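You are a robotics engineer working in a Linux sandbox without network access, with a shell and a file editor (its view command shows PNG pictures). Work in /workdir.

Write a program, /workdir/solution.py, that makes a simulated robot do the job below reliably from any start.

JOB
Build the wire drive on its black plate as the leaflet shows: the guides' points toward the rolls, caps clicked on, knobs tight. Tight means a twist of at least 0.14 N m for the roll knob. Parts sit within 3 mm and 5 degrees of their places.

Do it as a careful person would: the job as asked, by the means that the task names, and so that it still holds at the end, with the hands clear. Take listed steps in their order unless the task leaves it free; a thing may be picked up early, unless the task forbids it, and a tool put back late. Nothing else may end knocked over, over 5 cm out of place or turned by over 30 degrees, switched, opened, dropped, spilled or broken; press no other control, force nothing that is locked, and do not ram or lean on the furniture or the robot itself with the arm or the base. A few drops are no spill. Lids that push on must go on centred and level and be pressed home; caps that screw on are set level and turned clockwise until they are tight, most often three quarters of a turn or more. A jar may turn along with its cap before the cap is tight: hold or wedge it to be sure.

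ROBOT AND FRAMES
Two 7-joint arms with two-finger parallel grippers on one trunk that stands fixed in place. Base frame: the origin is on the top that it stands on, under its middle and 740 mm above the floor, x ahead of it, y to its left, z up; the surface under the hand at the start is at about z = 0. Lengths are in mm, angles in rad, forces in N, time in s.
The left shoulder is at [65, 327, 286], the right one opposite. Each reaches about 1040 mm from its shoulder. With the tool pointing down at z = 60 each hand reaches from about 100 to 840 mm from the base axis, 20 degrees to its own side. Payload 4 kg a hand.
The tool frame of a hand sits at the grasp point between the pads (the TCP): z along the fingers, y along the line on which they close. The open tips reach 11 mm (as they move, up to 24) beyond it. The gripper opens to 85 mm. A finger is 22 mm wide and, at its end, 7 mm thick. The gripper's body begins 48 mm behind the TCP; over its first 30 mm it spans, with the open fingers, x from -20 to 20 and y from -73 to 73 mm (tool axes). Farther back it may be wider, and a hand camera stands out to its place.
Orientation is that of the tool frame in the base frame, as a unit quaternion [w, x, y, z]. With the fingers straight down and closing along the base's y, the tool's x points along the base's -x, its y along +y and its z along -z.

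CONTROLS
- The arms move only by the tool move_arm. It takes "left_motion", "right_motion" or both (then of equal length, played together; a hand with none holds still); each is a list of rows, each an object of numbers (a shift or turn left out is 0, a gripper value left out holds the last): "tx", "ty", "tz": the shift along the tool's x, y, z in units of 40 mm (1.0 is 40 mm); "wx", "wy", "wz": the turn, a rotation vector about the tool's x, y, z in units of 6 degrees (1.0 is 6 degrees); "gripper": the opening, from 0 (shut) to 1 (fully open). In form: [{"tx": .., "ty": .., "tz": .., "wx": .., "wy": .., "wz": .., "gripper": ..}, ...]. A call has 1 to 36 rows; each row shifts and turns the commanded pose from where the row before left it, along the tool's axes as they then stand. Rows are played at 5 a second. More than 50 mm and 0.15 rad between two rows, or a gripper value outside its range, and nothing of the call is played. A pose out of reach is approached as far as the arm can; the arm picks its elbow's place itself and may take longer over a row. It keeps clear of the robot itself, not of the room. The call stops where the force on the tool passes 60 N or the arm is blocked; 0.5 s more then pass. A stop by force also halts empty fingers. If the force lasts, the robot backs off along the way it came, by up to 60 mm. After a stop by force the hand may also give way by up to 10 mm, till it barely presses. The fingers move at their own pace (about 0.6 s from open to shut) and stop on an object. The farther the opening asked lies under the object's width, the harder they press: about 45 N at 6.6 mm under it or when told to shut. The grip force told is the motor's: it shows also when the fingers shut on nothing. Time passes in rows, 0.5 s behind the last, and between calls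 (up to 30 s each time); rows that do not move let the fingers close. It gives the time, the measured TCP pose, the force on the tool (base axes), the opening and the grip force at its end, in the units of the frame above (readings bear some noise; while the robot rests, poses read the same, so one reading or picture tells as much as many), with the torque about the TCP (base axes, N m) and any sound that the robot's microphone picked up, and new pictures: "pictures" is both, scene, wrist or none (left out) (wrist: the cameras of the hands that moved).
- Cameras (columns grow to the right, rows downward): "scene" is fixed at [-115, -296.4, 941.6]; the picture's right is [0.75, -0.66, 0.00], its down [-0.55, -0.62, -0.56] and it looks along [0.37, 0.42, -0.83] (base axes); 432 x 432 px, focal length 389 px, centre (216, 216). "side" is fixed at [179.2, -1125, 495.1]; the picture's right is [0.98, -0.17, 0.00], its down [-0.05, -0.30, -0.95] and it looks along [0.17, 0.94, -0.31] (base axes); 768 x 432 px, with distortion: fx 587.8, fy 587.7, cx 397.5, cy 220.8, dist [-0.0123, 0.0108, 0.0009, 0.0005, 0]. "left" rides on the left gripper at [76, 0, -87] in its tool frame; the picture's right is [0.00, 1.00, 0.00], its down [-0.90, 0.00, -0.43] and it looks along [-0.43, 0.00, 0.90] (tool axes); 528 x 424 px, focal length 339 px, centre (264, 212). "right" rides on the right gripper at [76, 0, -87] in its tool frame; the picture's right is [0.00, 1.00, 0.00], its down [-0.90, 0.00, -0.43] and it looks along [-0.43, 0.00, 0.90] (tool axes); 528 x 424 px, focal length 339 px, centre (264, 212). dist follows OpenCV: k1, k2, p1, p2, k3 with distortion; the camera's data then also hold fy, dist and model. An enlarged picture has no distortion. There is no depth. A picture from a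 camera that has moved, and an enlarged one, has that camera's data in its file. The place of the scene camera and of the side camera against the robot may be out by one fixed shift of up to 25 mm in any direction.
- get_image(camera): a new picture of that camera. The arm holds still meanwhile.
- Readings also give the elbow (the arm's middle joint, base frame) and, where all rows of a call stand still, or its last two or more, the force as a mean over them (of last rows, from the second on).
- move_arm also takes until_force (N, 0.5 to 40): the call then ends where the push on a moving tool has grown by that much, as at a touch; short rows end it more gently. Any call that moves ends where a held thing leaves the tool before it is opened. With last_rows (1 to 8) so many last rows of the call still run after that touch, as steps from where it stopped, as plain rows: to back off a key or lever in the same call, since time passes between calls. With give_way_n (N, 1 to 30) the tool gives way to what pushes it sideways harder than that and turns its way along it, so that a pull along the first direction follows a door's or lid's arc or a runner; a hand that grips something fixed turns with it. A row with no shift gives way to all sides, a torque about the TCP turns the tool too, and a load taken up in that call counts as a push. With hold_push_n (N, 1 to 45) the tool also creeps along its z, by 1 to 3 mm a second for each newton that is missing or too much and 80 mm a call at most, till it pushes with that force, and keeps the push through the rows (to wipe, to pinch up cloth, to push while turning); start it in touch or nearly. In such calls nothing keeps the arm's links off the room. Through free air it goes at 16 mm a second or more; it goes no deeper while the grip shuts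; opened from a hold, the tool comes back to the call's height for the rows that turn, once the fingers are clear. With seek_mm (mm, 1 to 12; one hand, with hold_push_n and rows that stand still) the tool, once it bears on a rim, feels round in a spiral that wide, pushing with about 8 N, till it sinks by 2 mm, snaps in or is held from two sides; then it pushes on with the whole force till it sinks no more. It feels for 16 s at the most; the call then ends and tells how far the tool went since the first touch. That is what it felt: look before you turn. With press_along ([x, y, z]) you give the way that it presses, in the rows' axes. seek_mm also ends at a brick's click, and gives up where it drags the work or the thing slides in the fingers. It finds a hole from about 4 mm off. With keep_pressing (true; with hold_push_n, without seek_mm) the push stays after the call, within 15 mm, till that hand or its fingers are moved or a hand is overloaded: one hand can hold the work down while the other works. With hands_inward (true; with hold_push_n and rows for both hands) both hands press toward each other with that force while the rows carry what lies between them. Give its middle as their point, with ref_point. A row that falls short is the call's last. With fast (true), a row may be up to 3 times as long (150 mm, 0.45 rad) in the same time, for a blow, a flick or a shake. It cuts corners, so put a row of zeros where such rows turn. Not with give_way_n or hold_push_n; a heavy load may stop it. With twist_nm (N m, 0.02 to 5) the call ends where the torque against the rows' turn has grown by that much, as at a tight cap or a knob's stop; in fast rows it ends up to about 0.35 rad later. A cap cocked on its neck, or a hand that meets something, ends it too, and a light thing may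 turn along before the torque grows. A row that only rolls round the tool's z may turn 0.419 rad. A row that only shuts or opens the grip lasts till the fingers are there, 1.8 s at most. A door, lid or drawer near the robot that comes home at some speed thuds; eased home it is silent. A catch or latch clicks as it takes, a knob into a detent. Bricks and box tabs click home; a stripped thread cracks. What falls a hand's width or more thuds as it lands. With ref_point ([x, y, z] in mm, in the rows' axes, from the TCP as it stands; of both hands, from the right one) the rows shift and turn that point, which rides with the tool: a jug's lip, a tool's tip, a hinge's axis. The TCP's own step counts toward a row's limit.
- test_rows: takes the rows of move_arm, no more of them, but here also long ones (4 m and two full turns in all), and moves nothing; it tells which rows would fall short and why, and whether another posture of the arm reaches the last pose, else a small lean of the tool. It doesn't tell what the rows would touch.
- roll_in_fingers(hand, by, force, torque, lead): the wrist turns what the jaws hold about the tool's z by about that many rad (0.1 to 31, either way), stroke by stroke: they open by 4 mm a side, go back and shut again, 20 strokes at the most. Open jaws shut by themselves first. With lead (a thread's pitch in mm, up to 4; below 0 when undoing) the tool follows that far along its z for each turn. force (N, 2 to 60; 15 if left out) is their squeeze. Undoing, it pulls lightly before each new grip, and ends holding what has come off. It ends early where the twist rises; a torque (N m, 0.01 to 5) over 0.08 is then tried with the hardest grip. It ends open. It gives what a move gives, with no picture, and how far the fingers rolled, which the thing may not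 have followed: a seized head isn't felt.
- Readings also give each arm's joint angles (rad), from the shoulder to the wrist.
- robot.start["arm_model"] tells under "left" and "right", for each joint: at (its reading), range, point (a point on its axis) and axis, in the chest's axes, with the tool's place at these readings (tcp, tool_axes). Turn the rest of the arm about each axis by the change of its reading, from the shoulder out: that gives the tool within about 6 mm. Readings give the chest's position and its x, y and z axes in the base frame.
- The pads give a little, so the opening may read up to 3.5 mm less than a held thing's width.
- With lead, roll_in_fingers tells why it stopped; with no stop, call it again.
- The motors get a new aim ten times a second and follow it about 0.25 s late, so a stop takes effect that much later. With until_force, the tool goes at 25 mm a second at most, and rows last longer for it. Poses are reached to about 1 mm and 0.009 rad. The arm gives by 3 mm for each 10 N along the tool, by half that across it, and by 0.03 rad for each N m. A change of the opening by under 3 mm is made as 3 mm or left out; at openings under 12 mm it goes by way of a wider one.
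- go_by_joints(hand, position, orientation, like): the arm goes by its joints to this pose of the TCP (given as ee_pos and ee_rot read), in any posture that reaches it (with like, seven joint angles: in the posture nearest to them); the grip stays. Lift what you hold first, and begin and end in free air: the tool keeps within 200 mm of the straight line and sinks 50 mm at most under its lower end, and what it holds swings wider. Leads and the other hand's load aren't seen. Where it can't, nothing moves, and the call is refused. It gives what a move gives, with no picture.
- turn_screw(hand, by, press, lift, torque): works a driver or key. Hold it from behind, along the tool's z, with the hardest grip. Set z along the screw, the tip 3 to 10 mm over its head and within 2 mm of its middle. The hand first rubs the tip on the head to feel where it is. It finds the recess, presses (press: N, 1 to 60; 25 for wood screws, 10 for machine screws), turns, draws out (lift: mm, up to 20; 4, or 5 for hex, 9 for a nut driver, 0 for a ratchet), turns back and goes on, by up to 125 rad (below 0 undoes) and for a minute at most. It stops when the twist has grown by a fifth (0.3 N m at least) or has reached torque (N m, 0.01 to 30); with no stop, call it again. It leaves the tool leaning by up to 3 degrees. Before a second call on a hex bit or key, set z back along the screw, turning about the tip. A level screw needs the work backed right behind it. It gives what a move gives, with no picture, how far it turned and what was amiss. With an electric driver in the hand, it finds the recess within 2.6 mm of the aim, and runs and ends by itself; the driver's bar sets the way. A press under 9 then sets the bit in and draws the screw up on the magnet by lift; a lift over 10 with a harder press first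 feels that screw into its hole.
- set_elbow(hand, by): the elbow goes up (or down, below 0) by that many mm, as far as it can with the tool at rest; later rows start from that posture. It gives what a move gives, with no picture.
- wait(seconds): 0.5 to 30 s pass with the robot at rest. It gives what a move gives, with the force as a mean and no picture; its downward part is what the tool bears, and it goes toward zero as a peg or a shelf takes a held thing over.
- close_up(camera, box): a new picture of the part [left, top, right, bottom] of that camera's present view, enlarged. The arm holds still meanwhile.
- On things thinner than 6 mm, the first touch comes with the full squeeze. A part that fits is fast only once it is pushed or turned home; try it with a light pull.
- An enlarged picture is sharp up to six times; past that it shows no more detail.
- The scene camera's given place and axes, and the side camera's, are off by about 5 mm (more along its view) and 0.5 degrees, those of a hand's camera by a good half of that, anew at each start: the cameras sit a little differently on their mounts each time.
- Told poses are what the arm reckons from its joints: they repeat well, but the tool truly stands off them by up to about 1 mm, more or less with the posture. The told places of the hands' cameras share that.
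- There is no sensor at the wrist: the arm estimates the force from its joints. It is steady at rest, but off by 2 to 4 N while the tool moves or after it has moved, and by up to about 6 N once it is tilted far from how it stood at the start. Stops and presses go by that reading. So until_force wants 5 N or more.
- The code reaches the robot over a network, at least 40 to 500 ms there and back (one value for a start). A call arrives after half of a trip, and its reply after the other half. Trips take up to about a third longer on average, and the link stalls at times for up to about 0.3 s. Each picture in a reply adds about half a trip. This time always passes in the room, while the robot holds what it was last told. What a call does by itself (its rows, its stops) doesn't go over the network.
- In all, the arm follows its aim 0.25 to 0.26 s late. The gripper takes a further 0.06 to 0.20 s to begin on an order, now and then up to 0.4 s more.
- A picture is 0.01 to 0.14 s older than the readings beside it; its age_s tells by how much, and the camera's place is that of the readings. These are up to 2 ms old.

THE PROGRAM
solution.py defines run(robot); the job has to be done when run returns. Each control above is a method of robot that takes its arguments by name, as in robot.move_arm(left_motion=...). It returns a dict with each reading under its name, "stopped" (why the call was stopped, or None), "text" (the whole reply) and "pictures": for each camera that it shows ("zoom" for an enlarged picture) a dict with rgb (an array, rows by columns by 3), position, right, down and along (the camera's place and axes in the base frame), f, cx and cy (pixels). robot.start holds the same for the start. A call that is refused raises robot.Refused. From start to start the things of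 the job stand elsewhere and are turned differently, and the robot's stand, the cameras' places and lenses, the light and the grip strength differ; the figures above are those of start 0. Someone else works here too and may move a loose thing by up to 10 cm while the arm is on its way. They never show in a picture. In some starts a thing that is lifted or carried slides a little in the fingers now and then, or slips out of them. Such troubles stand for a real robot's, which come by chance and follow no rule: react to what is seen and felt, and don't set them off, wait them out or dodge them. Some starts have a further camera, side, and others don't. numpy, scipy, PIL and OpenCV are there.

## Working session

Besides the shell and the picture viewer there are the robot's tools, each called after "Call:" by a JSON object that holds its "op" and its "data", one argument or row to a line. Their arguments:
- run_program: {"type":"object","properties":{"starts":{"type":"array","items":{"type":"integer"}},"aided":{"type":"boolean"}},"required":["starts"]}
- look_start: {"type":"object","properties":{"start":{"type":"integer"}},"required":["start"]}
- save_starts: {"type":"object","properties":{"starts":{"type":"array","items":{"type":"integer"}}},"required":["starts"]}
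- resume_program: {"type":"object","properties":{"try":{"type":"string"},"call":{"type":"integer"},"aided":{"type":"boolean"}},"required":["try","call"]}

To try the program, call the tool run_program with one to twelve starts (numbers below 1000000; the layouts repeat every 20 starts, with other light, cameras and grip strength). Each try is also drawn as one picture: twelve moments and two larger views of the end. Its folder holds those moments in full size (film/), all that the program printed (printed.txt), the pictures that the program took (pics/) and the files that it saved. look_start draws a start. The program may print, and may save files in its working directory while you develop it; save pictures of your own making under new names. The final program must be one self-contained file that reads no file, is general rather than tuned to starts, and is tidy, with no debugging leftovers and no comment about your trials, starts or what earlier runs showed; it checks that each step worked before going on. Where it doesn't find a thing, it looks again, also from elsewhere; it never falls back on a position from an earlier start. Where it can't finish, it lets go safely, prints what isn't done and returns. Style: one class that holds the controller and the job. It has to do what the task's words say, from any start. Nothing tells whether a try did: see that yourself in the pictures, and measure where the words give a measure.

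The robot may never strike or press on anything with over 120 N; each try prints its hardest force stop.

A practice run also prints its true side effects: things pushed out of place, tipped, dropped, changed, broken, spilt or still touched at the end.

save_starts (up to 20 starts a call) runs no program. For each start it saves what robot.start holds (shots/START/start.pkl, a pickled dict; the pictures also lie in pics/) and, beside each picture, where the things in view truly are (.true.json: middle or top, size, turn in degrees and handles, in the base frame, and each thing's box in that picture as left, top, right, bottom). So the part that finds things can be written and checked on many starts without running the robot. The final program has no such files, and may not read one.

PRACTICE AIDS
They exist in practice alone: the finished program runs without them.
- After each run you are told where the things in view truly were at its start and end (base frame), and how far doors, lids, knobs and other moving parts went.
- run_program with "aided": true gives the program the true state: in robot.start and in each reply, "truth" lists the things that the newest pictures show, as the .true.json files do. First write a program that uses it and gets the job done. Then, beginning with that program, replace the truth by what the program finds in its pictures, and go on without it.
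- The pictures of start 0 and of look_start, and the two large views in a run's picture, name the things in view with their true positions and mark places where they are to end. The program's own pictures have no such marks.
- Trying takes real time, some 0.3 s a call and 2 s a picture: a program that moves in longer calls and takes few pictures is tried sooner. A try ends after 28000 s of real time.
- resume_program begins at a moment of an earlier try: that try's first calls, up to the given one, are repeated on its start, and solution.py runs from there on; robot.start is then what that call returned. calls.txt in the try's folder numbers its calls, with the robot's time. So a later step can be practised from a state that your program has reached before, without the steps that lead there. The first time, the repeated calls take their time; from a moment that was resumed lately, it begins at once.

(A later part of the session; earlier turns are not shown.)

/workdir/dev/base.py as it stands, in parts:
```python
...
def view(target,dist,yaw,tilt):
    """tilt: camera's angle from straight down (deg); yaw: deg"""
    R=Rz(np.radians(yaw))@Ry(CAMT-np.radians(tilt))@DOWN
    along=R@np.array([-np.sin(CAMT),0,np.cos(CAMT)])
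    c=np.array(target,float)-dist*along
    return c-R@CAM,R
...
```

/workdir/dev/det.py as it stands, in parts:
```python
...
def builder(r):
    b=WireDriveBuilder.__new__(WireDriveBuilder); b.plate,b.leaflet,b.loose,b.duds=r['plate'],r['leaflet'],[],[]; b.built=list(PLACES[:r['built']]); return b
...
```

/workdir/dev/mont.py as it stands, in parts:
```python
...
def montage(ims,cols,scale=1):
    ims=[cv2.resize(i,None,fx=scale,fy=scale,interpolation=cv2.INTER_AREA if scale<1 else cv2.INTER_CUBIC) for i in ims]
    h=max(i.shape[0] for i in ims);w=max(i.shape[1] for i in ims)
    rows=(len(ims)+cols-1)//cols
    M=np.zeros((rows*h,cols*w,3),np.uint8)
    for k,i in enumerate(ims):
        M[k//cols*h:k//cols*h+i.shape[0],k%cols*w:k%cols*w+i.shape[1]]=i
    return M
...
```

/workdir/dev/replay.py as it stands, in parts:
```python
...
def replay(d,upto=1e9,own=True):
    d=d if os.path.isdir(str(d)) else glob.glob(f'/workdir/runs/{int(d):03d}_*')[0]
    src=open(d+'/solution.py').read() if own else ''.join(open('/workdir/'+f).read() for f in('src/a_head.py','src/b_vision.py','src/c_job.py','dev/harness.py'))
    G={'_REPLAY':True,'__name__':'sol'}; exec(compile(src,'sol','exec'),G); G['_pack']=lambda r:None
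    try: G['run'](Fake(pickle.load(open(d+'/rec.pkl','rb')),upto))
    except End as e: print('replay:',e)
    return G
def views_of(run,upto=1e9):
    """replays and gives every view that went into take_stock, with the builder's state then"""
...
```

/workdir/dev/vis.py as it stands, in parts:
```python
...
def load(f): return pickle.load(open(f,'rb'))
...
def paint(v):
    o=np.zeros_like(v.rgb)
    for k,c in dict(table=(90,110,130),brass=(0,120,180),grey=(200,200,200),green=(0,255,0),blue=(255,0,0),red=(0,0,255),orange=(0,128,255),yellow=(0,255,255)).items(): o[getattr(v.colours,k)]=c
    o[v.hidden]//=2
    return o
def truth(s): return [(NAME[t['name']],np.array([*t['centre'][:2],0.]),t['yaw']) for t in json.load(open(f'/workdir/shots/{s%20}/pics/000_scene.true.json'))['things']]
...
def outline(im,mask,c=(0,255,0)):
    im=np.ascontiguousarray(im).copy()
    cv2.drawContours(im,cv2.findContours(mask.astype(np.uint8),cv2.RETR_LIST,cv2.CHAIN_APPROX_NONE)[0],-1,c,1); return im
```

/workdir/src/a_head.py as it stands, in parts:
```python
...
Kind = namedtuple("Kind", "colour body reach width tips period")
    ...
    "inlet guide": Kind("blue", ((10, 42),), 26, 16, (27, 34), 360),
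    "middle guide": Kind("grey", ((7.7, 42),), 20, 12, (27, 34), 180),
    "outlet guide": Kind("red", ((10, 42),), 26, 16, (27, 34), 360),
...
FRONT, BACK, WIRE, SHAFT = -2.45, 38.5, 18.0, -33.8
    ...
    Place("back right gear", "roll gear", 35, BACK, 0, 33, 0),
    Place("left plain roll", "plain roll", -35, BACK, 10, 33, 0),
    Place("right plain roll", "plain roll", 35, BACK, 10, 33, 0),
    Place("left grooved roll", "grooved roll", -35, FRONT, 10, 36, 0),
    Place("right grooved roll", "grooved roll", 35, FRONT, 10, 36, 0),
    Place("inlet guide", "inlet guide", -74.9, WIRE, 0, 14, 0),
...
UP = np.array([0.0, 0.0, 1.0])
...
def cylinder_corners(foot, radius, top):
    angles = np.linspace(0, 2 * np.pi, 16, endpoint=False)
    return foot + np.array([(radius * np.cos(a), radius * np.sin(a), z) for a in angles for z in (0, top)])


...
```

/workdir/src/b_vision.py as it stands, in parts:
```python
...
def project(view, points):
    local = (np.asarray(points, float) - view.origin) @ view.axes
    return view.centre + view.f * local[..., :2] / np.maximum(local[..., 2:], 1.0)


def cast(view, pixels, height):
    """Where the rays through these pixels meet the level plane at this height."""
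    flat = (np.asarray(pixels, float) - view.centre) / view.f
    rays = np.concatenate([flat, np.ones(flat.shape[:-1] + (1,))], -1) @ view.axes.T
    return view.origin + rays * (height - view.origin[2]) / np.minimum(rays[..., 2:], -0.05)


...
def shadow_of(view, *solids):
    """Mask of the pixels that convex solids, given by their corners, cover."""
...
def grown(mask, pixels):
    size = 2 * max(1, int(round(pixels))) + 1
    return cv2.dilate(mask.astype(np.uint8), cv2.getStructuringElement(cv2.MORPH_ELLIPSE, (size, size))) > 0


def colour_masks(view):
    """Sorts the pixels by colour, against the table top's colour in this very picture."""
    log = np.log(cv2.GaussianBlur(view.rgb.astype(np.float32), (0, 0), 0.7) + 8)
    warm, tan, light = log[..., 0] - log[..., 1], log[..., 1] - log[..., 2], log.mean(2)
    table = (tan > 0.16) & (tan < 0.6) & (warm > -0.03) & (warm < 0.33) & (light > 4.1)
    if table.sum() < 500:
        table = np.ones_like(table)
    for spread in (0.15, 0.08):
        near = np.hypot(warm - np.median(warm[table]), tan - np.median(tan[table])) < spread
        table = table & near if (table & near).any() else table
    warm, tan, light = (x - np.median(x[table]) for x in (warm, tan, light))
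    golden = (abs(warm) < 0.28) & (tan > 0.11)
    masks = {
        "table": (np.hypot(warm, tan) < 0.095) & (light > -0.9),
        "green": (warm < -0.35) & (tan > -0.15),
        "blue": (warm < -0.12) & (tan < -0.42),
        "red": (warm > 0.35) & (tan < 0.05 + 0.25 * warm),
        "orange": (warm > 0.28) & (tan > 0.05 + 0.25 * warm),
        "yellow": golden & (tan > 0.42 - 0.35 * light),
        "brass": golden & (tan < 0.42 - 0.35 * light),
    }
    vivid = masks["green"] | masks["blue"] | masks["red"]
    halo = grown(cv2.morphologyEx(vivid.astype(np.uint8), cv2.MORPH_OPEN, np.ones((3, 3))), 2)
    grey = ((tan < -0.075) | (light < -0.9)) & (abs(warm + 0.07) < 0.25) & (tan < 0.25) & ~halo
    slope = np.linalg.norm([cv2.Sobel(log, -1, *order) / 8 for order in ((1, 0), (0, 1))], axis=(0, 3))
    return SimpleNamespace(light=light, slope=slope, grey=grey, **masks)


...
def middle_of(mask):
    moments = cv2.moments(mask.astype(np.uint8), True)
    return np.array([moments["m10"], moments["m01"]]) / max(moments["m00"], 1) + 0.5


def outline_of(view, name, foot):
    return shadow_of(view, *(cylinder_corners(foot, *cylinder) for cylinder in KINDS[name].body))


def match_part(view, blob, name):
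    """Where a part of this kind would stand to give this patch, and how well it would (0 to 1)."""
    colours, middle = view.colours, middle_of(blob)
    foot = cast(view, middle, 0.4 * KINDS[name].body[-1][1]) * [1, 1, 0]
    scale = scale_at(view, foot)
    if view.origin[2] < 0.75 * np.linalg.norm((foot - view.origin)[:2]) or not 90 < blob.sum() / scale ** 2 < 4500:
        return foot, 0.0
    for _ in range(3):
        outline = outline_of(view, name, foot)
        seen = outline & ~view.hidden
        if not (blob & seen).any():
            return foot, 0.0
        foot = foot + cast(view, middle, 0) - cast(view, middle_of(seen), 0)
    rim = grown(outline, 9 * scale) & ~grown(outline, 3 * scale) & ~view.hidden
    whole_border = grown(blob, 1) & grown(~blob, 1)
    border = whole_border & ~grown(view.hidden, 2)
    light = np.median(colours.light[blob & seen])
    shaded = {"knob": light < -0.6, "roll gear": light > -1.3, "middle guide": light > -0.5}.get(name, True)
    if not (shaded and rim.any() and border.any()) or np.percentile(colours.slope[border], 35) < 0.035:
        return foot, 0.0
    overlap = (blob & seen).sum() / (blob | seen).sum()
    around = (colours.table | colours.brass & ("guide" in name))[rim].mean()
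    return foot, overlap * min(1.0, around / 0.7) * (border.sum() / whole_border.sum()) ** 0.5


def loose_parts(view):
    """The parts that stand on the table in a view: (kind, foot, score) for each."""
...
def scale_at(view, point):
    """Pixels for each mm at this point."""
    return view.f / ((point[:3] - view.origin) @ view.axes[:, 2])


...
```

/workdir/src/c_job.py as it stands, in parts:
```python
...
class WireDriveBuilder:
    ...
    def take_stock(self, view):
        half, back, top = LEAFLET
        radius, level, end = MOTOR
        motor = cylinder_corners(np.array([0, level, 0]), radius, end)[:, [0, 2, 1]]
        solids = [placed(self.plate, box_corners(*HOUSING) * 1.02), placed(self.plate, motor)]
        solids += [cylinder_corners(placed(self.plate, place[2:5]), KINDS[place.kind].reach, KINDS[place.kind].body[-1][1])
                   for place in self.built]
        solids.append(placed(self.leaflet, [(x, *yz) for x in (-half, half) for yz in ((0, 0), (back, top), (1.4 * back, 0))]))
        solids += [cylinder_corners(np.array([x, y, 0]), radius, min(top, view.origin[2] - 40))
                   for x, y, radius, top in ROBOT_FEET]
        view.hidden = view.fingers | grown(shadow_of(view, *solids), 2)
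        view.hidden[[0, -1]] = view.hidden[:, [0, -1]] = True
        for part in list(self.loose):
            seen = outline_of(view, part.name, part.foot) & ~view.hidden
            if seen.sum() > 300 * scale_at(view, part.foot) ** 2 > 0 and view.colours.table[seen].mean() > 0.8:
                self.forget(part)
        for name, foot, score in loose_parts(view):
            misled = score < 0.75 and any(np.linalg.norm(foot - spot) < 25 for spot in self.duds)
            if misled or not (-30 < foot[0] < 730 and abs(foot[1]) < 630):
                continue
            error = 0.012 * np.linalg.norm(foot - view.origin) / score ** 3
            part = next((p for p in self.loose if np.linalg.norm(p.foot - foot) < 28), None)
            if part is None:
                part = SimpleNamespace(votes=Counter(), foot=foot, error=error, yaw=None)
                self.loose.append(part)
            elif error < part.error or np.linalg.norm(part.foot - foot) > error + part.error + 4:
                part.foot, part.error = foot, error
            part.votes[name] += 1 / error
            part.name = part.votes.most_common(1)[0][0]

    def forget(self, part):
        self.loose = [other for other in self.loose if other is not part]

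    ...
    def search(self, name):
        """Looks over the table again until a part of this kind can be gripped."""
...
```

```bash
cd /workdir; grep -h -A1 'LOCATE_PLATE' runs/015*/log.txt | grep share | awk '{print $NF}' | sort -n | awk '{a[NR]=$1} END {print NR, a[1],a[2],a[3],a[5],a[10],a[int(NR/2)],a[NR]}'; grep -h -A3 'MEASURE_HOLD' runs/015*/log.txt | grep share | awk '{n=$4; if ($5=="guide"||$5=="gear"||$5=="roll") n=$4" "$5; print n, $NF}' | head -3; for s in 8 11 14; do grep -n -A0 'INSTALL middle' runs/015_start$s/log.txt; awk '/INSTALL middle/,/INSTALL outlet/' runs/015_start$s/log.txt | grep -v '> ' | cut -c1-220 | head -40; done
```

```text
177 0.68 0.68 0.69 0.72 0.74 0.91 1.00
drive gear 0.96
drive gear 0.96
roll gear 0.84
543: 264  470.7 INSTALL middle guide
 264  470.7 INSTALL middle guide
 264  470.7   PICK middle guide G(18.8,<knob [ 427.2 -356.4]>,right,P(427.2,-356.4,40.5,y-300.0,l0.0),25,35)
 267  478.7     TRAVEL P(427.2,-356.4,110.5,y-300.0,l0.0)
 269  490.3     INSPECT <knob [ 427.2 -356.4]>
 271  490.3       fit_edges roll gear [ 421.32 -364.04    0.      0.      0.      0.  ] d [ 0.16 -0.46  0.    0.    0.    0.  ] share 0.38
 271  490.3       fit_edges middle guide [ 428.47 -362.61   -0.02   32.93    0.      0.  ] d [ 0.11 -0.23 -0.02  2.93  0.    0.  ] share 0.38
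 271  490.3       fit_edges knob [ 426.99 -356.82    0.02    0.      0.      0.  ] d [-0.17  0.16  0.02  0.    0.    0.  ] share 0.98
 271  490.3       = True
 271  490.3     !! the middle guide isn't where it was seen
 271  490.3   RECOVER
 271  490.3     LOOK_ROUND
 271  490.3       TRAVEL P(441.4,-330.2,229.2,y-300.0,l25.0)
 273  493.8   PICK middle guide G(15.8,<knob [485.5 138.9]>,left,P(485.5,138.9,40.5,y45.0,l0.0),25,35)
 276  507.5     TRAVEL P(485.5,138.9,110.5,y45.0,l0.0)
 278  514.7     INSPECT <knob [485.5 138.9]>
 280  514.7       fit_edges roll gear [477.17 132.48   0.01   0.     0.     0.  ] d [-0.1   0.41  0.01  0.    0.    0.  ] share 0.67
 280  514.7       fit_edges middle guide [484.5  134.13  -0.02  12.22   0.     0.  ] d [ 0.03 -0.35 -0.02  0.22  0.    0.  ] share 0.65
 280  514.7       fit_edges knob [485.   139.84  -0.06   0.     0.     0.  ] d [-0.07 -0.04 -0.06  0.    0.    0.  ] share 0.94
 280  514.7       = True
 280  514.7     !! the middle guide isn't where it was seen
 280  514.7   RECOVER
 280  514.7     LOOK_ROUND
 280  514.7       TRAVEL P(499.9,165.5,229.2,y60.0,l25.0)
 282  518.2   SEARCH middle guide
 286  526.1   PICK middle guide G(16.4,<middle guide [305.7 248.3]>,right,P(305.7,248.3,51.0,y-225.0,l0.0),12,22)
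 288  529.8     TRAVEL P(305.7,248.3,121.0,y-225.0,l0.0)
 290  541.0     INSPECT <middle guide [305.7 248.3]>
 292  541.0       fit_edges roll gear [311.38 249.74  -0.     0.     0.     0.  ] d [ 0.26  0.22 -0.    0.    0.    0.  ] share 0.43
 292  541.0       fit_edges middle guide [305.99 252.61   0.01  79.92   0.     0.  ] d [0.28 0.1  0.01 1.92 0.   0.  ] share 0.98
 292  541.0       fit_edges knob [303.71 253.05  -0.01   0.     0.     0.  ] d [-0.2  -0.07 -0.01  0.    0.    0.  ] share 0.40
 292  541.0       = True
 292  541.0     TRAVEL P(306.0,252.6,121.0,y-190.1,l0.0)
 296  549.0     FORGET <middle guide [306.  252.6]>
 297  550.5     = H(middle guide,[-0.01 -0.   51.3 ],l-0.1,t270.0,w14.1)
 297  550.5   FIT middle guide
 297  550.5     LINE_UP middle guide
 297  550.5       TRAVEL P(394.3,89.7,159.3,y-179.9,l-0.1)
 299  553.4       MEASURE_HOLD view
 300  553.4         fit_edges middle guide [  0.18  -0.32 -51.28 270.     0.     0.13] d [ 0.17 -0.32  0.02  0.    0.    0.03] share 1.00
 300  553.4         fit_edges middle guide [ -0.01  -0.46 -64.94 270.     0.     0.24] d [0.   0.14 0.61 0.   0.   0.14] share 0.66
628: 298  460.4 INSTALL middle guide
 298  460.4 INSTALL middle guide
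 298  460.4   PICK middle guide G(19.7,<knob [ 442.1 -222.5]>,right,P(442.1,-222.5,40.5,y-90.0,l0.0),25,35)
 299  462.1     TRAVEL P(442.1,-222.5,110.5,y-90.0,l0.0)
 301  466.3     INSPECT <knob [ 442.1 -222.5]>
 303  466.3       fit_edges roll gear [ 440.82 -215.47   -0.      0.      0.      0.  ] d [ 0.55 -0.13 -0.    0.    0.    0.  ] share 0.51
 303  466.3       fit_edges middle guide [ 447.   -219.24   -0.      5.76    0.      0.  ] d [ 0.12 -0.3  -0.   -0.24  0.    0.  ] share 0.54
 303  466.3       fit_edges knob [ 442.22 -223.35   -0.02    0.      0.      0.  ] d [ 0.15 -0.21 -0.02  0.    0.    0.  ] share 1.00
 303  466.3       = True
 303  466.3     !! the middle guide isn't where it was seen
 303  466.3   RECOVER
 303  466.3     LOOK_ROUND
 303  466.3       TRAVEL P(443.5,-252.9,228.9,y-90.0,l25.0)
 305  468.8   PICK middle guide G(19.6,<knob [ 506.4 -331.7]>,right,P(506.4,-331.7,40.5,y-90.0,l0.0),25,35)
 305  468.8     TRAVEL P(506.4,-331.7,110.5,y-90.0,l0.0)
 306  471.6     INSPECT <knob [ 506.4 -331.7]>
 308  471.6       fit_edges roll gear [ 504.63 -323.76   -0.03    0.      0.      0.  ] d [ 0.04  0.72 -0.03  0.    0.    0.  ] share 0.47
 308  471.6       fit_edges middle guide [ 509.29 -329.29    0.01  157.67    0.      0.  ] d [-0.1  -0.01  0.01  1.67  0.    0.  ] share 0.50
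 308  471.6       fit_edges knob [ 506.66 -331.62   -0.05    0.      0.      0.  ] d [ 0.27  0.07 -0.05  0.    0.    0.  ] share 0.97
 308  471.6       = True
 308  471.6     !! the middle guide isn't where it was seen
 308  471.6   RECOVER
 308  471.6     LOOK_ROUND
 308  471.6       TRAVEL P(506.0,-362.4,228.9,y-90.0,l25.0)
 310  474.1   SEARCH middle guide
 323  492.3   PICK middle guide G(16.5,<middle guide [221.8  88.8]>,right,P(221.8,88.8,51.0,y-90.0,l0.0),12,22)
 324  494.1     TRAVEL P(221.8,88.8,121.0,y-90.0,l0.0)
 326  500.0     INSPECT <middle guide [221.8  88.8]>
 328  500.0       fit_edges roll gear [225.09  75.77  -0.01   0.     0.     0.  ] d [ 0.27 -0.08 -0.01  0.    0.    0.  ] share 0.37
 328  500.0       fit_edges middle guide [223.71  83.37   0.03  41.     0.     0.  ] d [ 0.08  0.32  0.03 -1.    0.    0.  ] share 0.96
 328  500.0       fit_edges knob [229.    77.39   0.01   0.     0.     0.  ] d [-0.03 -0.27  0.01  0.    0.    0.  ] share 0.28
 328  500.0       = True
 328  500.0     TRAVEL P(223.7,83.4,121.0,y-49.0,l0.0)
 332  507.8     FORGET <middle guide [223.7  83.4]>
 333  509.1     = H(middle guide,[-0.13 -0.   51.1 ],l0.3,t90.0,w14.0)
 333  509.1   FIT middle guide
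 333  509.1     LINE_UP middle guide
 333  509.1       TRAVEL P(394.5,-10.0,159.1,y-180.0,l0.3)
 335  513.7       MEASURE_HOLD view
 336  513.7         fit_edges middle guide [  0.19  -0.01 -51.08  90.     0.    -0.23] d [ 0.05 -0.01  0.02  0.    0.    0.03] share 1.00
 336  513.7         fit_edges middle guide [  0.15  -0.01 -51.17  90.     0.    -0.03] d [ 0.01 -0.01  1.43  0.    0.    0.23] share 1.00
651: 320  565.3 INSTALL middle guide
 320  565.3 INSTALL middle guide
 320  565.3   PICK middle guide G(18.5,<knob [ 183.6 -236. ]>,left,P(183.6,-236.0,40.5,y225.0,l0.0),25,35)
 321  567.9     TRAVEL P(183.6,-236.0,110.5,y225.0,l0.0)
 322  570.5     INSPECT <knob [ 183.6 -236. ]>
 324  570.5       fit_edges roll gear [ 187.6  -229.      0.02    0.      0.      0.  ] d [-0.23 -0.18  0.02  0.    0.    0.  ] share 0.51
 324  570.5       fit_edges middle guide [ 187.13 -236.11    0.01  113.69    0.      0.  ] d [-0.09 -0.1   0.01 -0.31  0.    0.  ] share 0.43
 324  570.5       fit_edges knob [ 183.54 -236.24   -0.03    0.      0.      0.  ] d [-0.09 -0.23 -0.03  0.    0.    0.  ] share 0.92
 324  570.5       = True
 324  570.5     !! the middle guide isn't where it was seen
 324  570.5   RECOVER
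 324  570.5     LOOK_ROUND
 324  570.5       TRAVEL P(167.9,-211.1,229.6,y120.0,l25.0)
 326  575.9   PICK middle guide G(19.1,<knob [ 251.8 -254.1]>,left,P(251.8,-254.1,40.5,y120.0,l0.0),25,35)
 326  575.9     TRAVEL P(251.8,-254.1,110.5,y120.0,l0.0)
 327  579.4     INSPECT <knob [ 251.8 -254.1]>
 329  579.4       fit_edges roll gear [ 257.32 -261.1     0.03    0.      0.      0.  ] d [-0.52  0.06  0.03  0.    0.    0.  ] share 0.59
 329  579.4       fit_edges middle guide [ 256.95 -256.05    0.01   31.99    0.      0.  ] d [-0.28  0.32  0.01  1.99  0.    0.  ] share 0.49
 329  579.4       fit_edges knob [ 251.65 -254.91   -0.03    0.      0.      0.  ] d [ 0.41 -0.35 -0.03  0.    0.    0.  ] share 0.89
 329  579.4       = True
 329  579.4     !! the middle guide isn't where it was seen
 329  579.4   RECOVER
 329  579.4     LOOK_ROUND
 329  579.4       TRAVEL P(237.0,-228.6,229.6,y120.0,l25.0)
 331  582.9   SEARCH middle guide
 373  674.5   PICK middle guide G(12.2,<middle guide [ 24.  105.2]>,right,P(24.0,105.2,51.0,y-150.0,l0.0),12,22)
 375  681.8     TRAVEL P(24.0,105.2,121.0,y-150.0,l0.0)
 377  693.0     INSPECT <middle guide [ 24.  105.2]>
 379  693.0       fit_edges roll gear [ 18.95 101.98  -0.     0.     0.     0.  ] d [-0.25  0.35 -0.    0.    0.    0.  ] share 0.38
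 379  693.0       fit_edges middle guide [ 27.64 105.17   0.07 146.46   0.     0.  ] d [ 0.04 -0.06  0.07  2.46  0.    0.  ] share 0.94
 379  693.0       fit_edges knob [ 27.42 102.06  -0.02   0.     0.     0.  ] d [ 0.41  0.43 -0.02  0.    0.    0.  ] share 0.33
 379  693.0       = True
 379  693.0     TRAVEL P(24.0,107.6,123.4,y-213.5,l22.0)
 383  703.3     FORGET <middle guide [ 27.6 105.2]>
 384  704.9     = H(middle guide,[-16.39  -0.    50.89],l22.3,t360.0,w12.0)
 384  704.9   PUT_DOWN
 384  704.9     TRAVEL P(136.4,102.1,123.3,y-210.0,l22.3)
 386  709.0     MEASURE_HOLD view
 387  709.0       fit_edges middle guide [ 17.18  -0.22 -50.81 360.     0.   -22.23] d [ 0.79 -0.22  0.08  0.    0.    0.05] share 0.89
 387  709.0       fit_edges middle guide [ 19.23   0.47 -57.69 360.     0.   -22.22] d [-0.   -0.13  0.14  0.    0.    0.06] share 0.32
 387  709.0       = H(middle guide,[-17.18  -0.22  50.81],l22.2,t360.0,w12.0)
```

```bash
cd /workdir; for s in 5 6 7 8 9 10 11 12 13 14 15 16; do echo "== $s: $(grep -m1 -A0 '= \[\[' runs/015_start$s/log.txt >/dev/null; grep -o '<middle guide[^>]*>' runs/015_start$s/log.txt | head -1) | $(grep 'FORGET <middle' runs/015_start$s/log.txt | cut -c1-70 | tr '\n' ';')"; done; cat dev/det.py
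```

```text
== 5: <middle guide [571.3 350.3]> |  317  476.2     FORGET <middle guide [571.  350.8]>;
== 6: <middle guide [319.  187.8]> |   74  118.9       FORGET <middle guide [315.  196.6]>;
== 7: <middle guide [178.8 345.5]> |   55  101.2       FORGET <middle guide [178.8 345.5]>; 279  433.6     FORGET <middle guide [182.7 347.7]>; 295  453.4     FORGET <middle guide [180.1 220.9]>;
== 8: <middle guide [299.2 265.8]> |   51   96.5   FORGET <middle guide [299.2 265.8]>;  95  174.0       FORGET <middle guide [306.6 255. ]>; 212  385.4       FORGET <middle guide [307.6 271.5]>; 296  549.0     FORGET <middle guide [306.  252.6]>;
== 9: <middle guide [467. 342.]> | 
== 10: <middle guide [232.2 371.3]> |  276  422.9     FORGET <middle guide [233.9 367.1]>; 292  442.0     FORGET <middle guide [240.5 241.4]>;
== 11: <middle guide [221.8  82. ]> |   65  119.3       FORGET <middle guide [221.8  82. ]>; 332  507.8     FORGET <middle guide [223.7  83.4]>;
== 12: <middle guide [432.7 252.5]> |  296  472.1     FORGET <middle guide [432.6 255.1]>;
== 13: <middle guide [402.3 482.3]> |  273  433.8     FORGET <middle guide [401.6 481.3]>;
== 14: <middle guide [ 24.  105.2]> |  383  703.3     FORGET <middle guide [ 27.6 105.2]>; 399  727.2     FORGET <middle guide [139.7  99.4]>;
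== 15: <middle guide [304.6 169.7]> |   39   75.7     FORGET <middle guide [304.6 169.7]>; 192  358.6       FORGET <middle guide [306.  161.4]>;
== 16: <middle guide [372.1 315.1]> |  284  512.3     FORGET <middle guide [372.5 316. ]>;
exec(open('dev/vis.py').read()); exec(open('src/c_job.py').read())
ims=[];SC={}
def check(tag,v,T,b=None,skip=lambda n:False):
    if b is not None: b.loose=[]; b.take_stock(v)
    else: v.hidden=grown(v.fingers,14)
    D=loose_parts(v); out=[]; im=paint(v)
    for n,f,sc in D:
        if not (-30 < f[0] < 730 and abs(f[1]) < 630): continue
        d,k=min((np.linalg.norm(f-x[1]),x[0]) for x in T)
        if (d>14 or k!=n) and not (n=='cap' and d>30): out.append(f'FP {n} {f[:2].round()} {sc:.2f} d{d:.0f} {k}'); cv2.circle(im,tuple(project(v,f).astype(int)),22,(0,0,255),1)
        else: SC.setdefault(n,[]).append(sc)
    for n,f,_ in T:
        u=project(v,f+[0,0,10])
        if skip(n): continue
        o=outline_of(v,n,f)
        if (u>22).all() and (u<[506,402]).all() and (o&v.hidden).sum()<.1*o.sum() and v.origin[2]>.9*np.linalg.norm((f-v.origin)[:2]) and not any(np.linalg.norm(f-x[1])<15 for x in D): out.append(f'miss {n} {u.round()}'); cv2.circle(im,tuple(u.astype(int)),22,(255,255,0),1)
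    if out: print(tag,out); ims.extend([v.rgb[...,::-1],im])
def builder(r):
    b=WireDriveBuilder.__new__(WireDriveBuilder); b.plate,b.leaflet,b.loose,b.duds=r['plate'],r['leaflet'],[],[]; b.built=list(PLACES[:r['built']]); return b
def report():
    for n,x in SC.items(): print(n,len(x),np.percentile(x,[5,25,50]))
    if ims: cv2.imwrite('dev/m1.png',montage(ims[:24],4,.75))
```

```bash
cd /workdir; cat > /tmp/v1.py <<'E'
import sys,pickle; sys.path.insert(0,'/workdir/dev')
from replay import views_of
for s in map(int,sys.argv[1:]):
    out,G=views_of(f'/workdir/runs/015_start{s}')
    pickle.dump(out,open(f'/workdir/data/views_015_{s}.pkl','wb')); print(s,len(out))
E
ls data; (python3 /tmp/v1.py 5 6 7 8 9 10 & python3 /tmp/v1.py 11 12 13 14 15 16; wait)
```

```text
confirms.pkl
fits_012.pkl
fits_013_start1.pkl
fits_013_start2.pkl
fits_013_start3.pkl
fits_013_start4.pkl
fits_015_start10.pkl
fits_015_start11.pkl
fits_015_start12.pkl
fits_015_start13.pkl
fits_015_start14.pkl
fits_015_start15.pkl
fits_015_start16.pkl
fits_015_start5.pkl
fits_015_start6.pkl
fits_015_start7.pkl
fits_015_start8.pkl
fits_015_start9.pkl
views_011.pkl
views_013_4.pkl
5 74
6 40
7 71
8 74
9 39
10 69
11 81
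12 71
13 68
14 92
15 40
16 69
```

```bash
cd /workdir; cat > /tmp/v2.py <<'E'
exec(open('dev/det.py').read())
crops=[]
for s in map(int,sys.argv[1:]):
    R=load(f'data/views_015_{s}.pkl'); T=truth(s); f=[x[1] for x in T if x[0]=='middle guide'][0]
    for r in R:
        if r['built']>9: break
        v=SimpleNamespace(**r['view']); v.colours=colour_masks(v); b=builder(r); b.take_stock(v)
        u=project(v,f+[0,0,20])
        o=outline_of(v,'middle guide',f)
        if (u>15).all() and (u<[513,409]).all() and (o&~v.hidden).sum()>.5*o.sum():
            D=[(n,np.linalg.norm(ft-f).round(1),round(sc,2)) for n,ft,sc in loose_parts(v) if np.linalg.norm(ft-f)<40]
            tb=v.colours.table[o&~v.hidden].mean()
            print(s,r['n'],'dist',np.linalg.norm(v.origin-f).round(),'table',round(tb,2),D)
            x,y=u.astype(int); P=lambda im: cv2.resize(np.pad(im,((40,40),(40,40),(0,0)))[y:y+80,x:x+80],None,fx=2,fy=2,interpolation=cv2.INTER_NEAREST)
            a=P(v.rgb[...,::-1]); cv2.putText(a,f"{s}:{r['n']} {D[0][2] if D else '-'}",(2,12),0,.45,(0,0,255),1); crops+=[a,P(outline(paint(v),o))]
cv2.imwrite('dev/m1.png',montage(crops[:64],8,1))
E
python3 /tmp/v2.py 8 11 14 15 6 7
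```

```text
8 33 dist 383.0 table 0.35 [('middle guide', np.float64(8.8), np.float64(0.65))]
8 39 dist 322.0 table 0.72 []
8 51 dist 375.0 table 0.67 []
8 51 dist 496.0 table 0.29 [('middle guide', np.float64(4.6), np.float64(0.64))]
8 51 dist 519.0 table 0.54 []
8 51 dist 532.0 table 0.46 [('middle guide', np.float64(15.4), np.float64(0.69))]
8 51 dist 477.0 table 0.27 [('middle guide', np.float64(3.0), np.float64(0.69))]
8 51 dist 531.0 table 0.52 [('middle guide', np.float64(11.8), np.float64(0.58))]
8 73 dist 331.0 table 0.44 []
8 84 dist 305.0 table 0.6 []
8 92 dist 304.0 table 0.57 [('middle guide', np.float64(19.7), np.float64(0.58))]
8 103 dist 364.0 table 0.46 []
8 111 dist 363.0 table 0.52 []
8 118 dist 264.0 table 0.65 [('middle guide', np.float64(19.6), np.float64(0.7))]
8 212 dist 285.0 table 0.69 []
8 221 dist 280.0 table 0.71 []
8 247 dist 220.0 table 0.54 []
8 255 dist 305.0 table 0.54 []
11 36 dist 383.0 table 0.71 []
11 39 dist 342.0 table 0.67 []
11 48 dist 381.0 table 0.84 []
11 51 dist 390.0 table 0.76 []
11 51 dist 459.0 table 0.28 [('middle guide', np.float64(1.5), np.float64(0.69))]
11 51 dist 500.0 table 0.57 []
11 51 dist 507.0 table 0.47 [('middle guide', np.float64(5.1), np.float64(0.59))]
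11 65 dist 280.0 table 0.82 []
11 73 dist 279.0 table 0.81 []
11 152 dist 356.0 table 0.72 []
14 36 dist 492.0 table 0.82 []
14 51 dist 496.0 table 0.92 []
14 51 dist 508.0 table 0.56 []
14 51 dist 559.0 table 0.54 []
14 151 dist 250.0 table 0.47 []
14 159 dist 263.0 table 0.58 []
15 33 dist 386.0 table 0.36 [('middle guide', np.float64(10.0), np.float64(0.63))]
15 39 dist 323.0 table 0.64 []
15 51 dist 379.0 table 0.62 []
15 51 dist 544.0 table 0.34 [('middle guide', np.float64(5.2), np.float64(0.62))]
15 51 dist 553.0 table 0.66 []
15 51 dist 498.0 table 0.46 []
15 51 dist 465.0 table 0.17 [('middle guide', np.float64(0.5), np.float64(0.87))]
15 51 dist 495.0 table 0.4 [('middle guide', np.float64(8.7), np.float64(0.51))]
15 65 dist 312.0 table 0.39 [('middle guide', np.float64(4.5), np.float64(0.69))]
15 73 dist 312.0 table 0.37 [('middle guide', np.float64(5.0), np.float64(0.73))]
15 87 dist 250.0 table 0.24 [('middle guide', np.float64(1.4), np.float64(0.57))]
15 95 dist 289.0 table 0.36 [('middle guide', np.float64(4.3), np.float64(0.72))]
15 103 dist 288.0 table 0.34 [('middle guide', np.float64(5.0), np.float64(0.72))]
15 106 dist 249.0 table 0.2 [('middle guide', np.float64(1.7), np.float64(0.83))]
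15 114 dist 372.0 table 0.69 []
15 122 dist 372.0 table 0.71 []
15 156 dist 252.0 table 0.24 [('middle guide', np.float64(2.8), np.float64(0.7))]
15 164 dist 246.0 table 0.63 []
6 33 dist 372.0 table 0.29 [('middle guide', np.float64(5.4), np.float64(0.79))]
6 51 dist 349.0 table 0.53 [('middle guide', np.float64(9.2), np.float64(0.58))]
6 51 dist 530.0 table 0.31 [('middle guide', np.float64(3.2), np.float64(0.69))]
6 51 dist 538.0 table 0.65 []
6 51 dist 503.0 table 0.31 [('middle guide', np.float64(4.4), np.float64(0.68))]
6 51 dist 467.0 table 0.16 [('middle guide', np.float64(0.8), np.float64(0.87))]
6 51 dist 502.0 table 0.28 [('middle guide', np.float64(5.8), np.float64(0.69))]
6 63 dist 277.0 table 0.23 [('middle guide', np.float64(5.6), np.float64(0.76))]
6 71 dist 275.0 table 0.32 [('middle guide', np.float64(10.4), np.float64(0.78))]
6 74 dist 256.0 table 0.7 []
6 82 dist 261.0 table 0.46 [('middle guide', np.float64(6.0), np.float64(0.56))]
6 90 dist 259.0 table 0.44 [('middle guide', np.float64(5.4), np.float64(0.59))]
6 128 dist 245.0 table 0.28 [('middle guide', np.float64(9.2), np.float64(0.68))]
6 174 dist 328.0 table 0.26 [('middle guide', np.float64(9.7), np.float64(0.61))]
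6 183 dist 325.0 table 0.27 [('middle guide', np.float64(9.1), np.float64(0.63))]
6 195 dist 274.0 table 0.4 [('middle guide', np.float64(7.3), np.float64(0.6))]
6 204 dist 272.0 table 0.39 [('middle guide', np.float64(7.0), np.float64(0.59))]
7 51 dist 471.0 table 0.76 []
7 51 dist 485.0 table 0.39 [('middle guide', np.float64(4.9), np.float64(0.67))]
7 51 dist 513.0 table 0.5 []
7 55 dist 314.0 table 0.9 []
7 138 dist 245.0 table 0.25 [('middle guide', np.float64(1.7), np.float64(0.68))]
7 146 dist 235.0 table 0.42 [('middle guide', np.float64(2.5), np.float64(0.65))]
```

View /workdir/dev/m1.png

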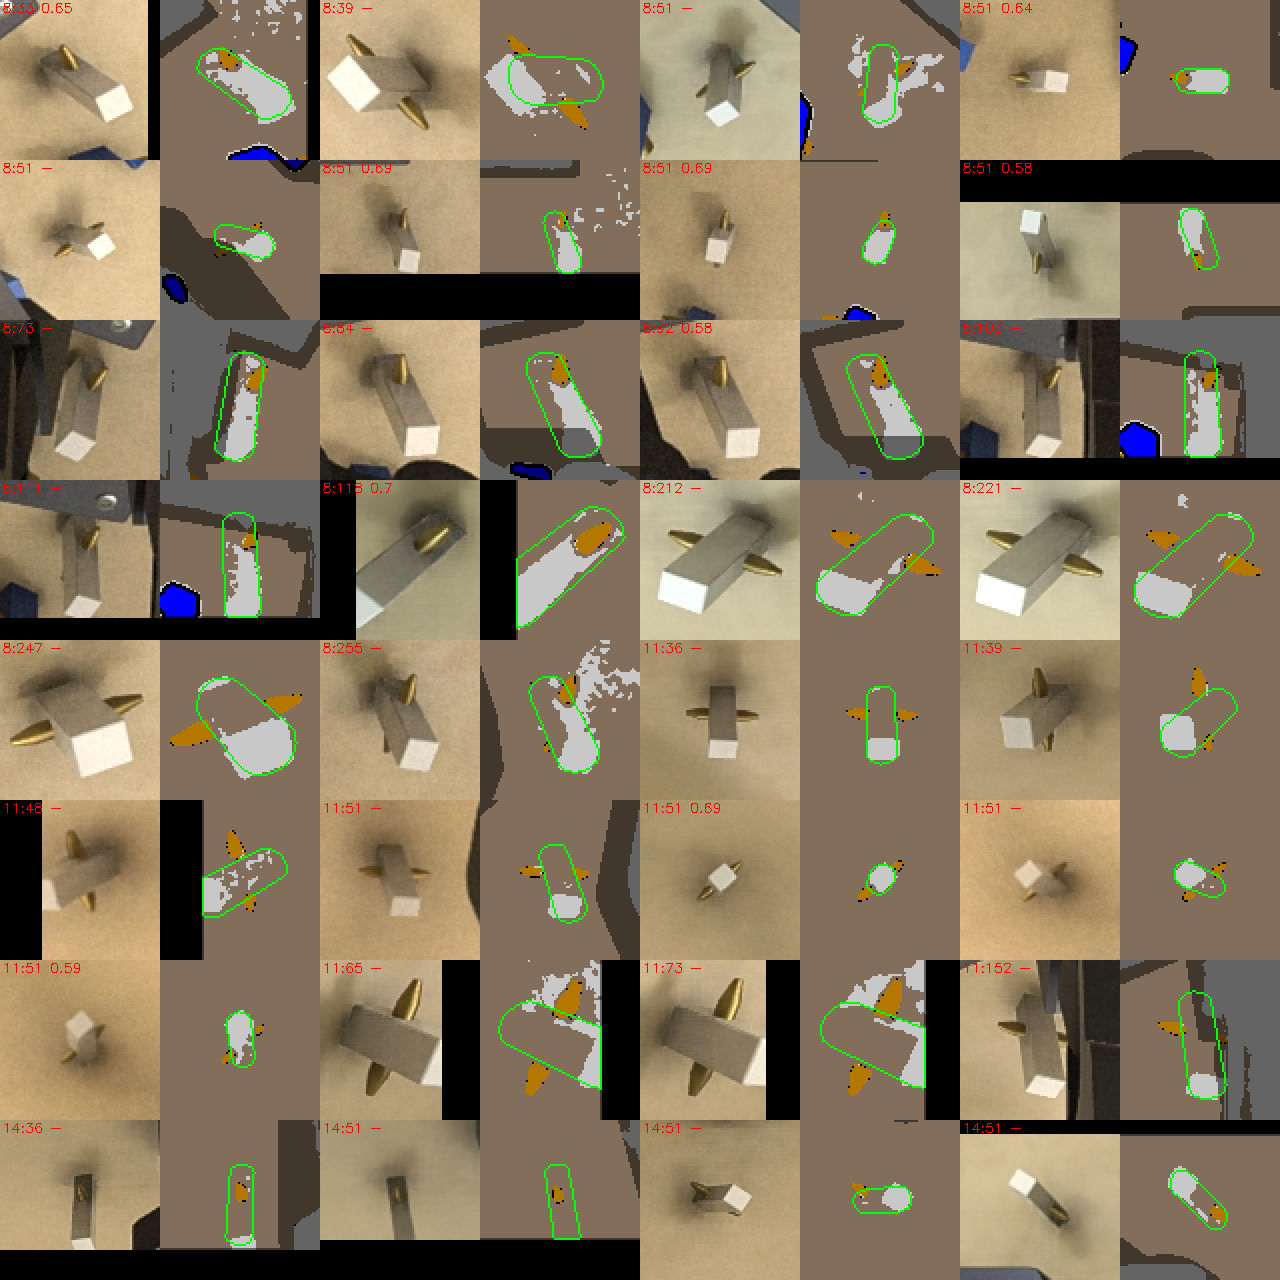

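```bash
cd /workdir; cat > /tmp/v3.py <<'E'
exec(open('dev/det.py').read())
rows=[]
for s in range(5,17):
    R=load(f'data/views_015_{s}.pkl'); T=truth(s); f=[x[1] for x in T if x[0]=='middle guide'][0]; o_=[]
    for r in R:
        if r['built']>9: break
        if not r['cal']: continue
        v=SimpleNamespace(**r['view'])
        u=project(v,f+[0,0,42])
        if not((u>15).all() and (u<[513,409]).all()): continue
        v.colours=colour_masks(v); b=builder(r); b.take_stock(v)
        top=shadow_of(v,cylinder_corners(f+42*UP,4,0)); big=shadow_of(v,cylinder_corners(f+42*UP,11,0))
        if (big&v.hidden).any(): continue
        side=shadow_of(v,cylinder_corners(f+22*UP,5,18))&~big
        noz=shadow_of(v,cylinder_corners(f+12*UP,22,10))
        L=v.colours.light; sc=scale_at(v,f)
        o_.append([np.median(L[top]),v.colours.grey[top].mean(),np.percentile(L[side],80) if side.any() else -1,(v.colours.brass|v.colours.yellow)[noz].sum()/sc**2])
    o_=np.array(o_); print(s,len(o_),'top',np.sort(o_[:,0]),'grey',o_[:,1].min().round(2),'\n   side',np.sort(o_[:,2])[::-1][:5],'top-side',np.sort(o_[:,0]-o_[:,2])[:3],'brass',np.sort(o_[:,3]).round()[:5])
E
python3 /tmp/v3.py
```

```text
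5 1 top [0.34] grey 1.0 
   side [-1.] top-side [1.34] brass [65.]
6 12 top [0.35 0.37 0.38 0.39 0.41 0.44 0.44 0.44 0.46 0.47 0.51 0.52] grey 1.0 
   side [ 0.08 -0.22 -0.35 -0.36 -0.36] top-side [0.3  0.7  0.75] brass [49. 72. 72. 73. 77.]
7 4 top [0.08 0.28 0.29 0.3 ] grey 1.0 
   side [-0.16 -0.2  -0.23 -0.34] top-side [0.24 0.49 0.53] brass [63. 66. 74. 78.]
8 7 top [0.32 0.37 0.4  0.41 0.41 0.41 0.43] grey 1.0 
   side [-0.14 -0.16 -0.18 -0.2  -0.2 ] top-side [0.46 0.57 0.58] brass [ 62.  63.  65.  65. 105.]
9 2 top [0.32 0.4 ] grey 1.0 
   side [ 0.14 -1.  ] top-side [0.18 1.4 ] brass [68. 72.]
10 3 top [0.31 0.38 0.39] grey 1.0 
   side [-0.07 -1.   -1.  ] top-side [0.46 1.31 1.38] brass [ 90.  99. 133.]
11 3 top [0.19 0.2  0.22] grey 1.0 
   side [-0.1  -0.27 -1.  ] top-side [0.29 0.48 1.22] brass [64. 88. 94.]
12 4 top [0.24 0.31 0.34 0.49] grey 1.0 
   side [ 0.13  0.11 -0.05 -1.  ] top-side [0.13 0.17 0.54] brass [ 48.  54.  97. 130.]
13 3 top [0.19 0.3  0.36] grey 1.0 
   side [-0.3 -1.  -1. ] top-side [0.66 1.19 1.3 ] brass [ 61.  98. 118.]
14 4 top [0.45 0.45 0.51 0.55] grey 1.0 
   side [-0.08 -0.1  -0.16 -0.24] top-side [0.55 0.59 0.68] brass [74. 86. 88. 89.]
15 9 top [0.01 0.09 0.32 0.33 0.35 0.37 0.37 0.39 0.4 ] grey 1.0 
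   side [ 0.15  0.12  0.01 -0.19 -0.26] top-side [0.2  0.22 0.28] brass [46. 72. 74. 78. 83.]
16 5 top [0.31 0.32 0.37 0.4  0.49] grey 1.0 
   side [ 0.03  0.01  0.   -0.24 -1.  ] top-side [0.3  0.33 0.4 ] brass [ 32.  81.  84. 129. 151.]
```

```bash
cd /workdir; python3 - <<'E'
import re,glob,collections,numpy as np
best=collections.defaultdict(list); other=collections.defaultdict(list)
for f in glob.glob('runs/01[2-7]*/log.txt'):
    L=open(f).read().split('\n')
    for i,l in enumerate(L):
        if 'INSPECT' in l:
            r=[];j=i+1
            while ' = ' not in L[j]:
                m=re.search(r'fit_edges ([a-z ]+) \[.*share ([0-9.]+)',L[j])
                if m: r.append((float(m[2]),m[1]))
                j+=1
            r.sort(reverse=True); best[r[0][1]].append(r[0][0])
            for s,n in r[1:]: other[n].append(s)
for n in best: print(n,len(best[n]),np.sort(best[n])[:7],'wrong',np.sort(other[n])[::-1][:4])
E
python3 - <<'E'
import json,numpy as np
P=np.array([t['centre'][:2] for s in range(20) for t in json.load(open(f'/workdir/shots/{s}/pics/000_scene.true.json'))['things']])
print(P.min(0),P.max(0),np.sort(abs(P[:,1]))[-8:])
E
```

```text
drive gear 20 [0.95 0.96 0.98 0.99 0.99 0.99 0.99] wrong []
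roll gear 101 [0.37 0.75 0.77 0.78 0.78 0.79 0.8 ] wrong [0.79 0.76 0.73 0.68]
plain roll 47 [0.91 0.93 0.93 0.93 0.93 0.95 0.95] wrong []
grooved roll 32 [0.84 0.89 0.93 0.95 0.95 0.95 0.95] wrong []
inlet guide 16 [0.82 0.91 0.93 0.94 0.94 0.95 0.96] wrong []
middle guide 18 [0.07 0.91 0.94 0.94 0.96 0.96 0.98] wrong [0.82 0.78 0.71 0.68]
outlet guide 15 [0.78 0.83 0.84 0.84 0.85 0.87 0.88] wrong []
cap 43 [0.91 0.97 0.99 1.   1.   1.   1.  ] wrong []
knob 34 [0.81 0.87 0.89 0.92 0.92 0.92 0.93] wrong [0.65 0.61 0.61 0.6 ]
[  27. -539.] [624. 545.] [483. 486. 501. 511. 519. 528. 539. 545.]
```

```bash
cd /workdir; python3 - <<'E'
import re,glob,collections,numpy as np
W=collections.defaultdict(list)
for f in glob.glob('runs/01[2-7]*/log.txt'):
    L=open(f).read().split('\n')
    for i,l in enumerate(L):
        m=re.search(r'  = H\(([a-z ]+),.*w([0-9.]+)\)',l)
        if m: W[m[1]].append(float(m[2]))
        if 'INSPECT' in l:
            r=[];j=i+1
            while ' = ' not in L[j]:
                m=re.search(r'fit_edges ([a-z ]+) \[.*share ([0-9.]+)',L[j])
                if m: r.append((float(m[2]),m[1]))
                j+=1
            r.sort(reverse=True)
            if len(r)>1 and (r[0][0]-r[1][0]<0.17 or r[0][1] not in l): print(f[5:16],l.strip()[:60],r)
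for n in W: print(n,min(W[n]),max(W[n]))
E
```

```text
015_start12 413  824.5     INSPECT <knob [ 276.9 -619.7]> [(0.37, 'roll gear'), (0.36, 'middle guide'), (0.29, 'knob')]
015_start11 154  239.2     INSPECT <roll gear [242.5 605.5]> [(0.07, 'middle guide'), (0.06, 'knob'), (0.05, 'roll gear')]
015_start8/ 432  929.4     INSPECT <knob [485.  139.8]> [(0.93, 'knob'), (0.79, 'roll gear'), (0.65, 'middle guide')]
015_start13 94  159.3     INSPECT <roll gear [312.3 502.1]> [(0.75, 'roll gear'), (0.62, 'middle guide'), (0.57, 'knob')]
015_start5/ 432  635.0     INSPECT <knob [434.   93.7]> [(0.97, 'knob'), (0.82, 'middle guide'), (0.73, 'roll gear')]
drive gear 21.2 22.1
roll gear 21.1 22.1
plain roll 39.1 40.2
grooved roll 39.1 40.1
inlet guide 15.9 18.1
middle guide 11.8 14.1
outlet guide 15.9 18.1
cap 26.3 26.9
knob 24.3 25.0
```

```bash
cd /workdir; cp -r src dev/src_before_018; python3 - <<'E'
import re
def sub(f,a,b,cnt=1):
    s=open(f).read(); assert s.count(a)>=1,(f,a); assert cnt==0 or s.count(a)==cnt,(f,a,s.count(a)); open(f,'w').write(s.replace(a,b))
A,B,C='src/a_head.py','src/b_vision.py','src/c_job.py'
sub(A,'"middle guide": Kind("grey",','"middle guide": Kind("white",')
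sub(A,'"plain roll", -35, BACK, 10, 33, 0','"plain roll", -35, BACK, 10, 24, 0')
sub(A,'"plain roll", 35, BACK, 10, 33, 0','"plain roll", 35, BACK, 10, 24, 0')
sub(A,'"grooved roll", -35, FRONT, 10, 36, 0','"grooved roll", -35, FRONT, 10, 24, 0')
sub(A,'"grooved roll", 35, FRONT, 10, 36, 0','"grooved roll", 35, FRONT, 10, 24, 0')
sub(B,'''    slope = np.linalg.norm([cv2.Sobel(log, -1, *order) / 8 for order in ((1, 0), (0, 1))], axis=(0, 3))
    return SimpleNamespace(light=light, slope=slope, grey=grey, **masks)''','''    white = grey & (light > -0.2) & (cv2.morphologyEx(light, cv2.MORPH_TOPHAT, np.ones((45, 45))) > 0.15)
    slope = np.linalg.norm([cv2.Sobel(log, -1, *order) / 8 for order in ((1, 0), (0, 1))], axis=(0, 3))
    return SimpleNamespace(light=light, slope=slope, grey=grey, white=white, **masks)''')
sub(B,'''def outline_of(view, name, foot):
    return''','''def outline_of(view, name, foot):
    """The pixels that show a part's colour: of the middle guide only the top, as its sides mirror the table."""
    if name == "middle guide":
        return shadow_of(view, cylinder_corners(foot + 40.5 * UP, 7.4, 1.5))
    return''')
sub(B,'''        if not (blob & seen).any():
            return foot, 0.0
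        foot = foot + cast(view, middle, 0) - cast(view, middle_of(seen), 0)
''','''        if not seen.any():
            return foot, 0.0
        foot = foot + cast(view, middle, 0) - cast(view, middle_of(seen), 0)
''')
sub(B,'''    light = np.median(colours.light[blob & seen])
    shaded = {"knob": light < -0.6, "roll gear": light > -1.3, "middle guide": light > -0.5}.get(name, True)
    if not (shaded and rim.any() and border.any()) or np.percentile(colours.slope[border], 35) < 0.035:
        return foot, 0.0
    overlap = (blob & seen).sum() / (blob | seen).sum()
    around = (colours.table | colours.brass & ("guide" in name))[rim].mean()
''','''    light, brass = np.median(colours.light[blob]), colours.brass & ("guide" in name)
    points = brass[shadow_of(view, cylinder_corners(foot + 14 * UP, 20, 6))].sum() / scale ** 2
    telling = {"knob": light < -0.6, "roll gear": light > -1.3, "middle guide": 12 < points < 220}.get(name, True)
    if not (telling and rim.any() and border.any()) or np.percentile(colours.slope[border], 35) < 0.03:
        return foot, 0.0
    overlap = (blob & seen).sum() / (blob | seen).sum()
    around = (colours.table | brass)[rim].mean()
''')
sub(C,'''            seen = outline_of(view, part.name, part.foot) & ~view.hidden
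            if seen.sum() > 300 * scale_at(view, part.foot) ** 2 > 0 and view.colours.table[seen].mean() > 0.8:
                self.forget(part)
''','''            outline = outline_of(view, part.name, part.foot)
            if outline.any() and not view.hidden[outline].any():
                zone = grown(outline, min(part.error * scale_at(view, part.foot), 30))
                if (view.hidden | ~view.colours.table)[zone].sum() < 0.2 * outline.sum():
                    self.forget(part)
''')
E
python3 /tmp/v2.py 8 11 14 15 6 7 | awk '{print $1,$2,$4,$9,$10}' | sed 's/np.float64//g' | tr '\n' ';'
```

```text
8 33 383.0 (2.1), (0.79))];8 39 322.0 (6.6), (0.78))];8 51 375.0 (3.2), (0.74))];8 51 496.0 (0.7), (0.78))];8 51 519.0 (0.7), (0.74))];8 51 532.0  ;8 51 477.0 (1.6), (0.8))];8 51 531.0 (0.9), (0.81))];8 73 331.0 (0.5), (0.59))];8 103 364.0  ;8 111 363.0  ;8 118 264.0  ;8 212 285.0 (0.5), (0.66))];8 221 280.0 (0.4), (0.66))];8 247 220.0 (1.1), (0.75))];8 255 305.0 (0.2), (0.75))];11 36 383.0 (1.5), (0.8))];11 39 342.0 (2.7), (0.71))];11 48 381.0  ;11 51 390.0 (3.4), (0.75))];11 51 459.0 (0.4), (0.88))];11 51 500.0 (0.7), (0.84))];11 51 507.0 (1.7), (0.71))];11 65 280.0  ;11 73 279.0  ;11 152 356.0  ;14 36 492.0  ;14 51 496.0  ;14 51 508.0 (1.7), (0.84))];14 51 559.0 (1.5), (0.71))];14 151 250.0 (0.5), (0.77))];14 159 263.0 (0.7), (0.72))];15 33 386.0 (3.1), (0.83))];15 39 323.0 (3.6), (0.79))];15 51 379.0 (2.2), (0.72))];15 51 544.0 (5.6), (0.51))];15 51 553.0 (1.4), (0.88))];15 51 498.0 (1.3), (0.76))];15 51 465.0 (3.0), (0.74))];15 51 495.0 (1.5), (0.8))];15 65 312.0  ;15 73 312.0  ;15 87 250.0  ;15 95 289.0  ;15 103 288.0  ;15 106 249.0  ;15 114 372.0  ;15 122 372.0  ;15 156 252.0 (2.0), (0.78))];15 164 246.0 (1.7), (0.82))];6 33 372.0  ;6 51 349.0 (3.7), (0.81))];6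 51 530.0 (4.9), (0.55))];6 51 538.0 (0.6), (0.77))];6 51 503.0 (1.2), (0.83))];6 51 467.0 (3.1), (0.7))];6 51 502.0 (1.5), (0.83))];6 63 277.0  ;6 71 275.0  ;6 74 256.0 (0.3), (0.68))];6 82 261.0 (0.6), (0.77))];6 90 259.0 (0.5), (0.76))];6 128 245.0  ;6 174 328.0 (0.9), (0.68))];6 183 325.0 (0.8), (0.7))];6 195 274.0 (0.4), (0.71))];6 204 272.0 (0.4), (0.71))];7 51 471.0  ;7 51 485.0 (1.4), (0.73))];7 51 513.0 (1.4), (0.9))];7 55 314.0  ;7 138 245.0 (1.4), (0.68))];7 146 235.0 (1.3), (0.78))];
```

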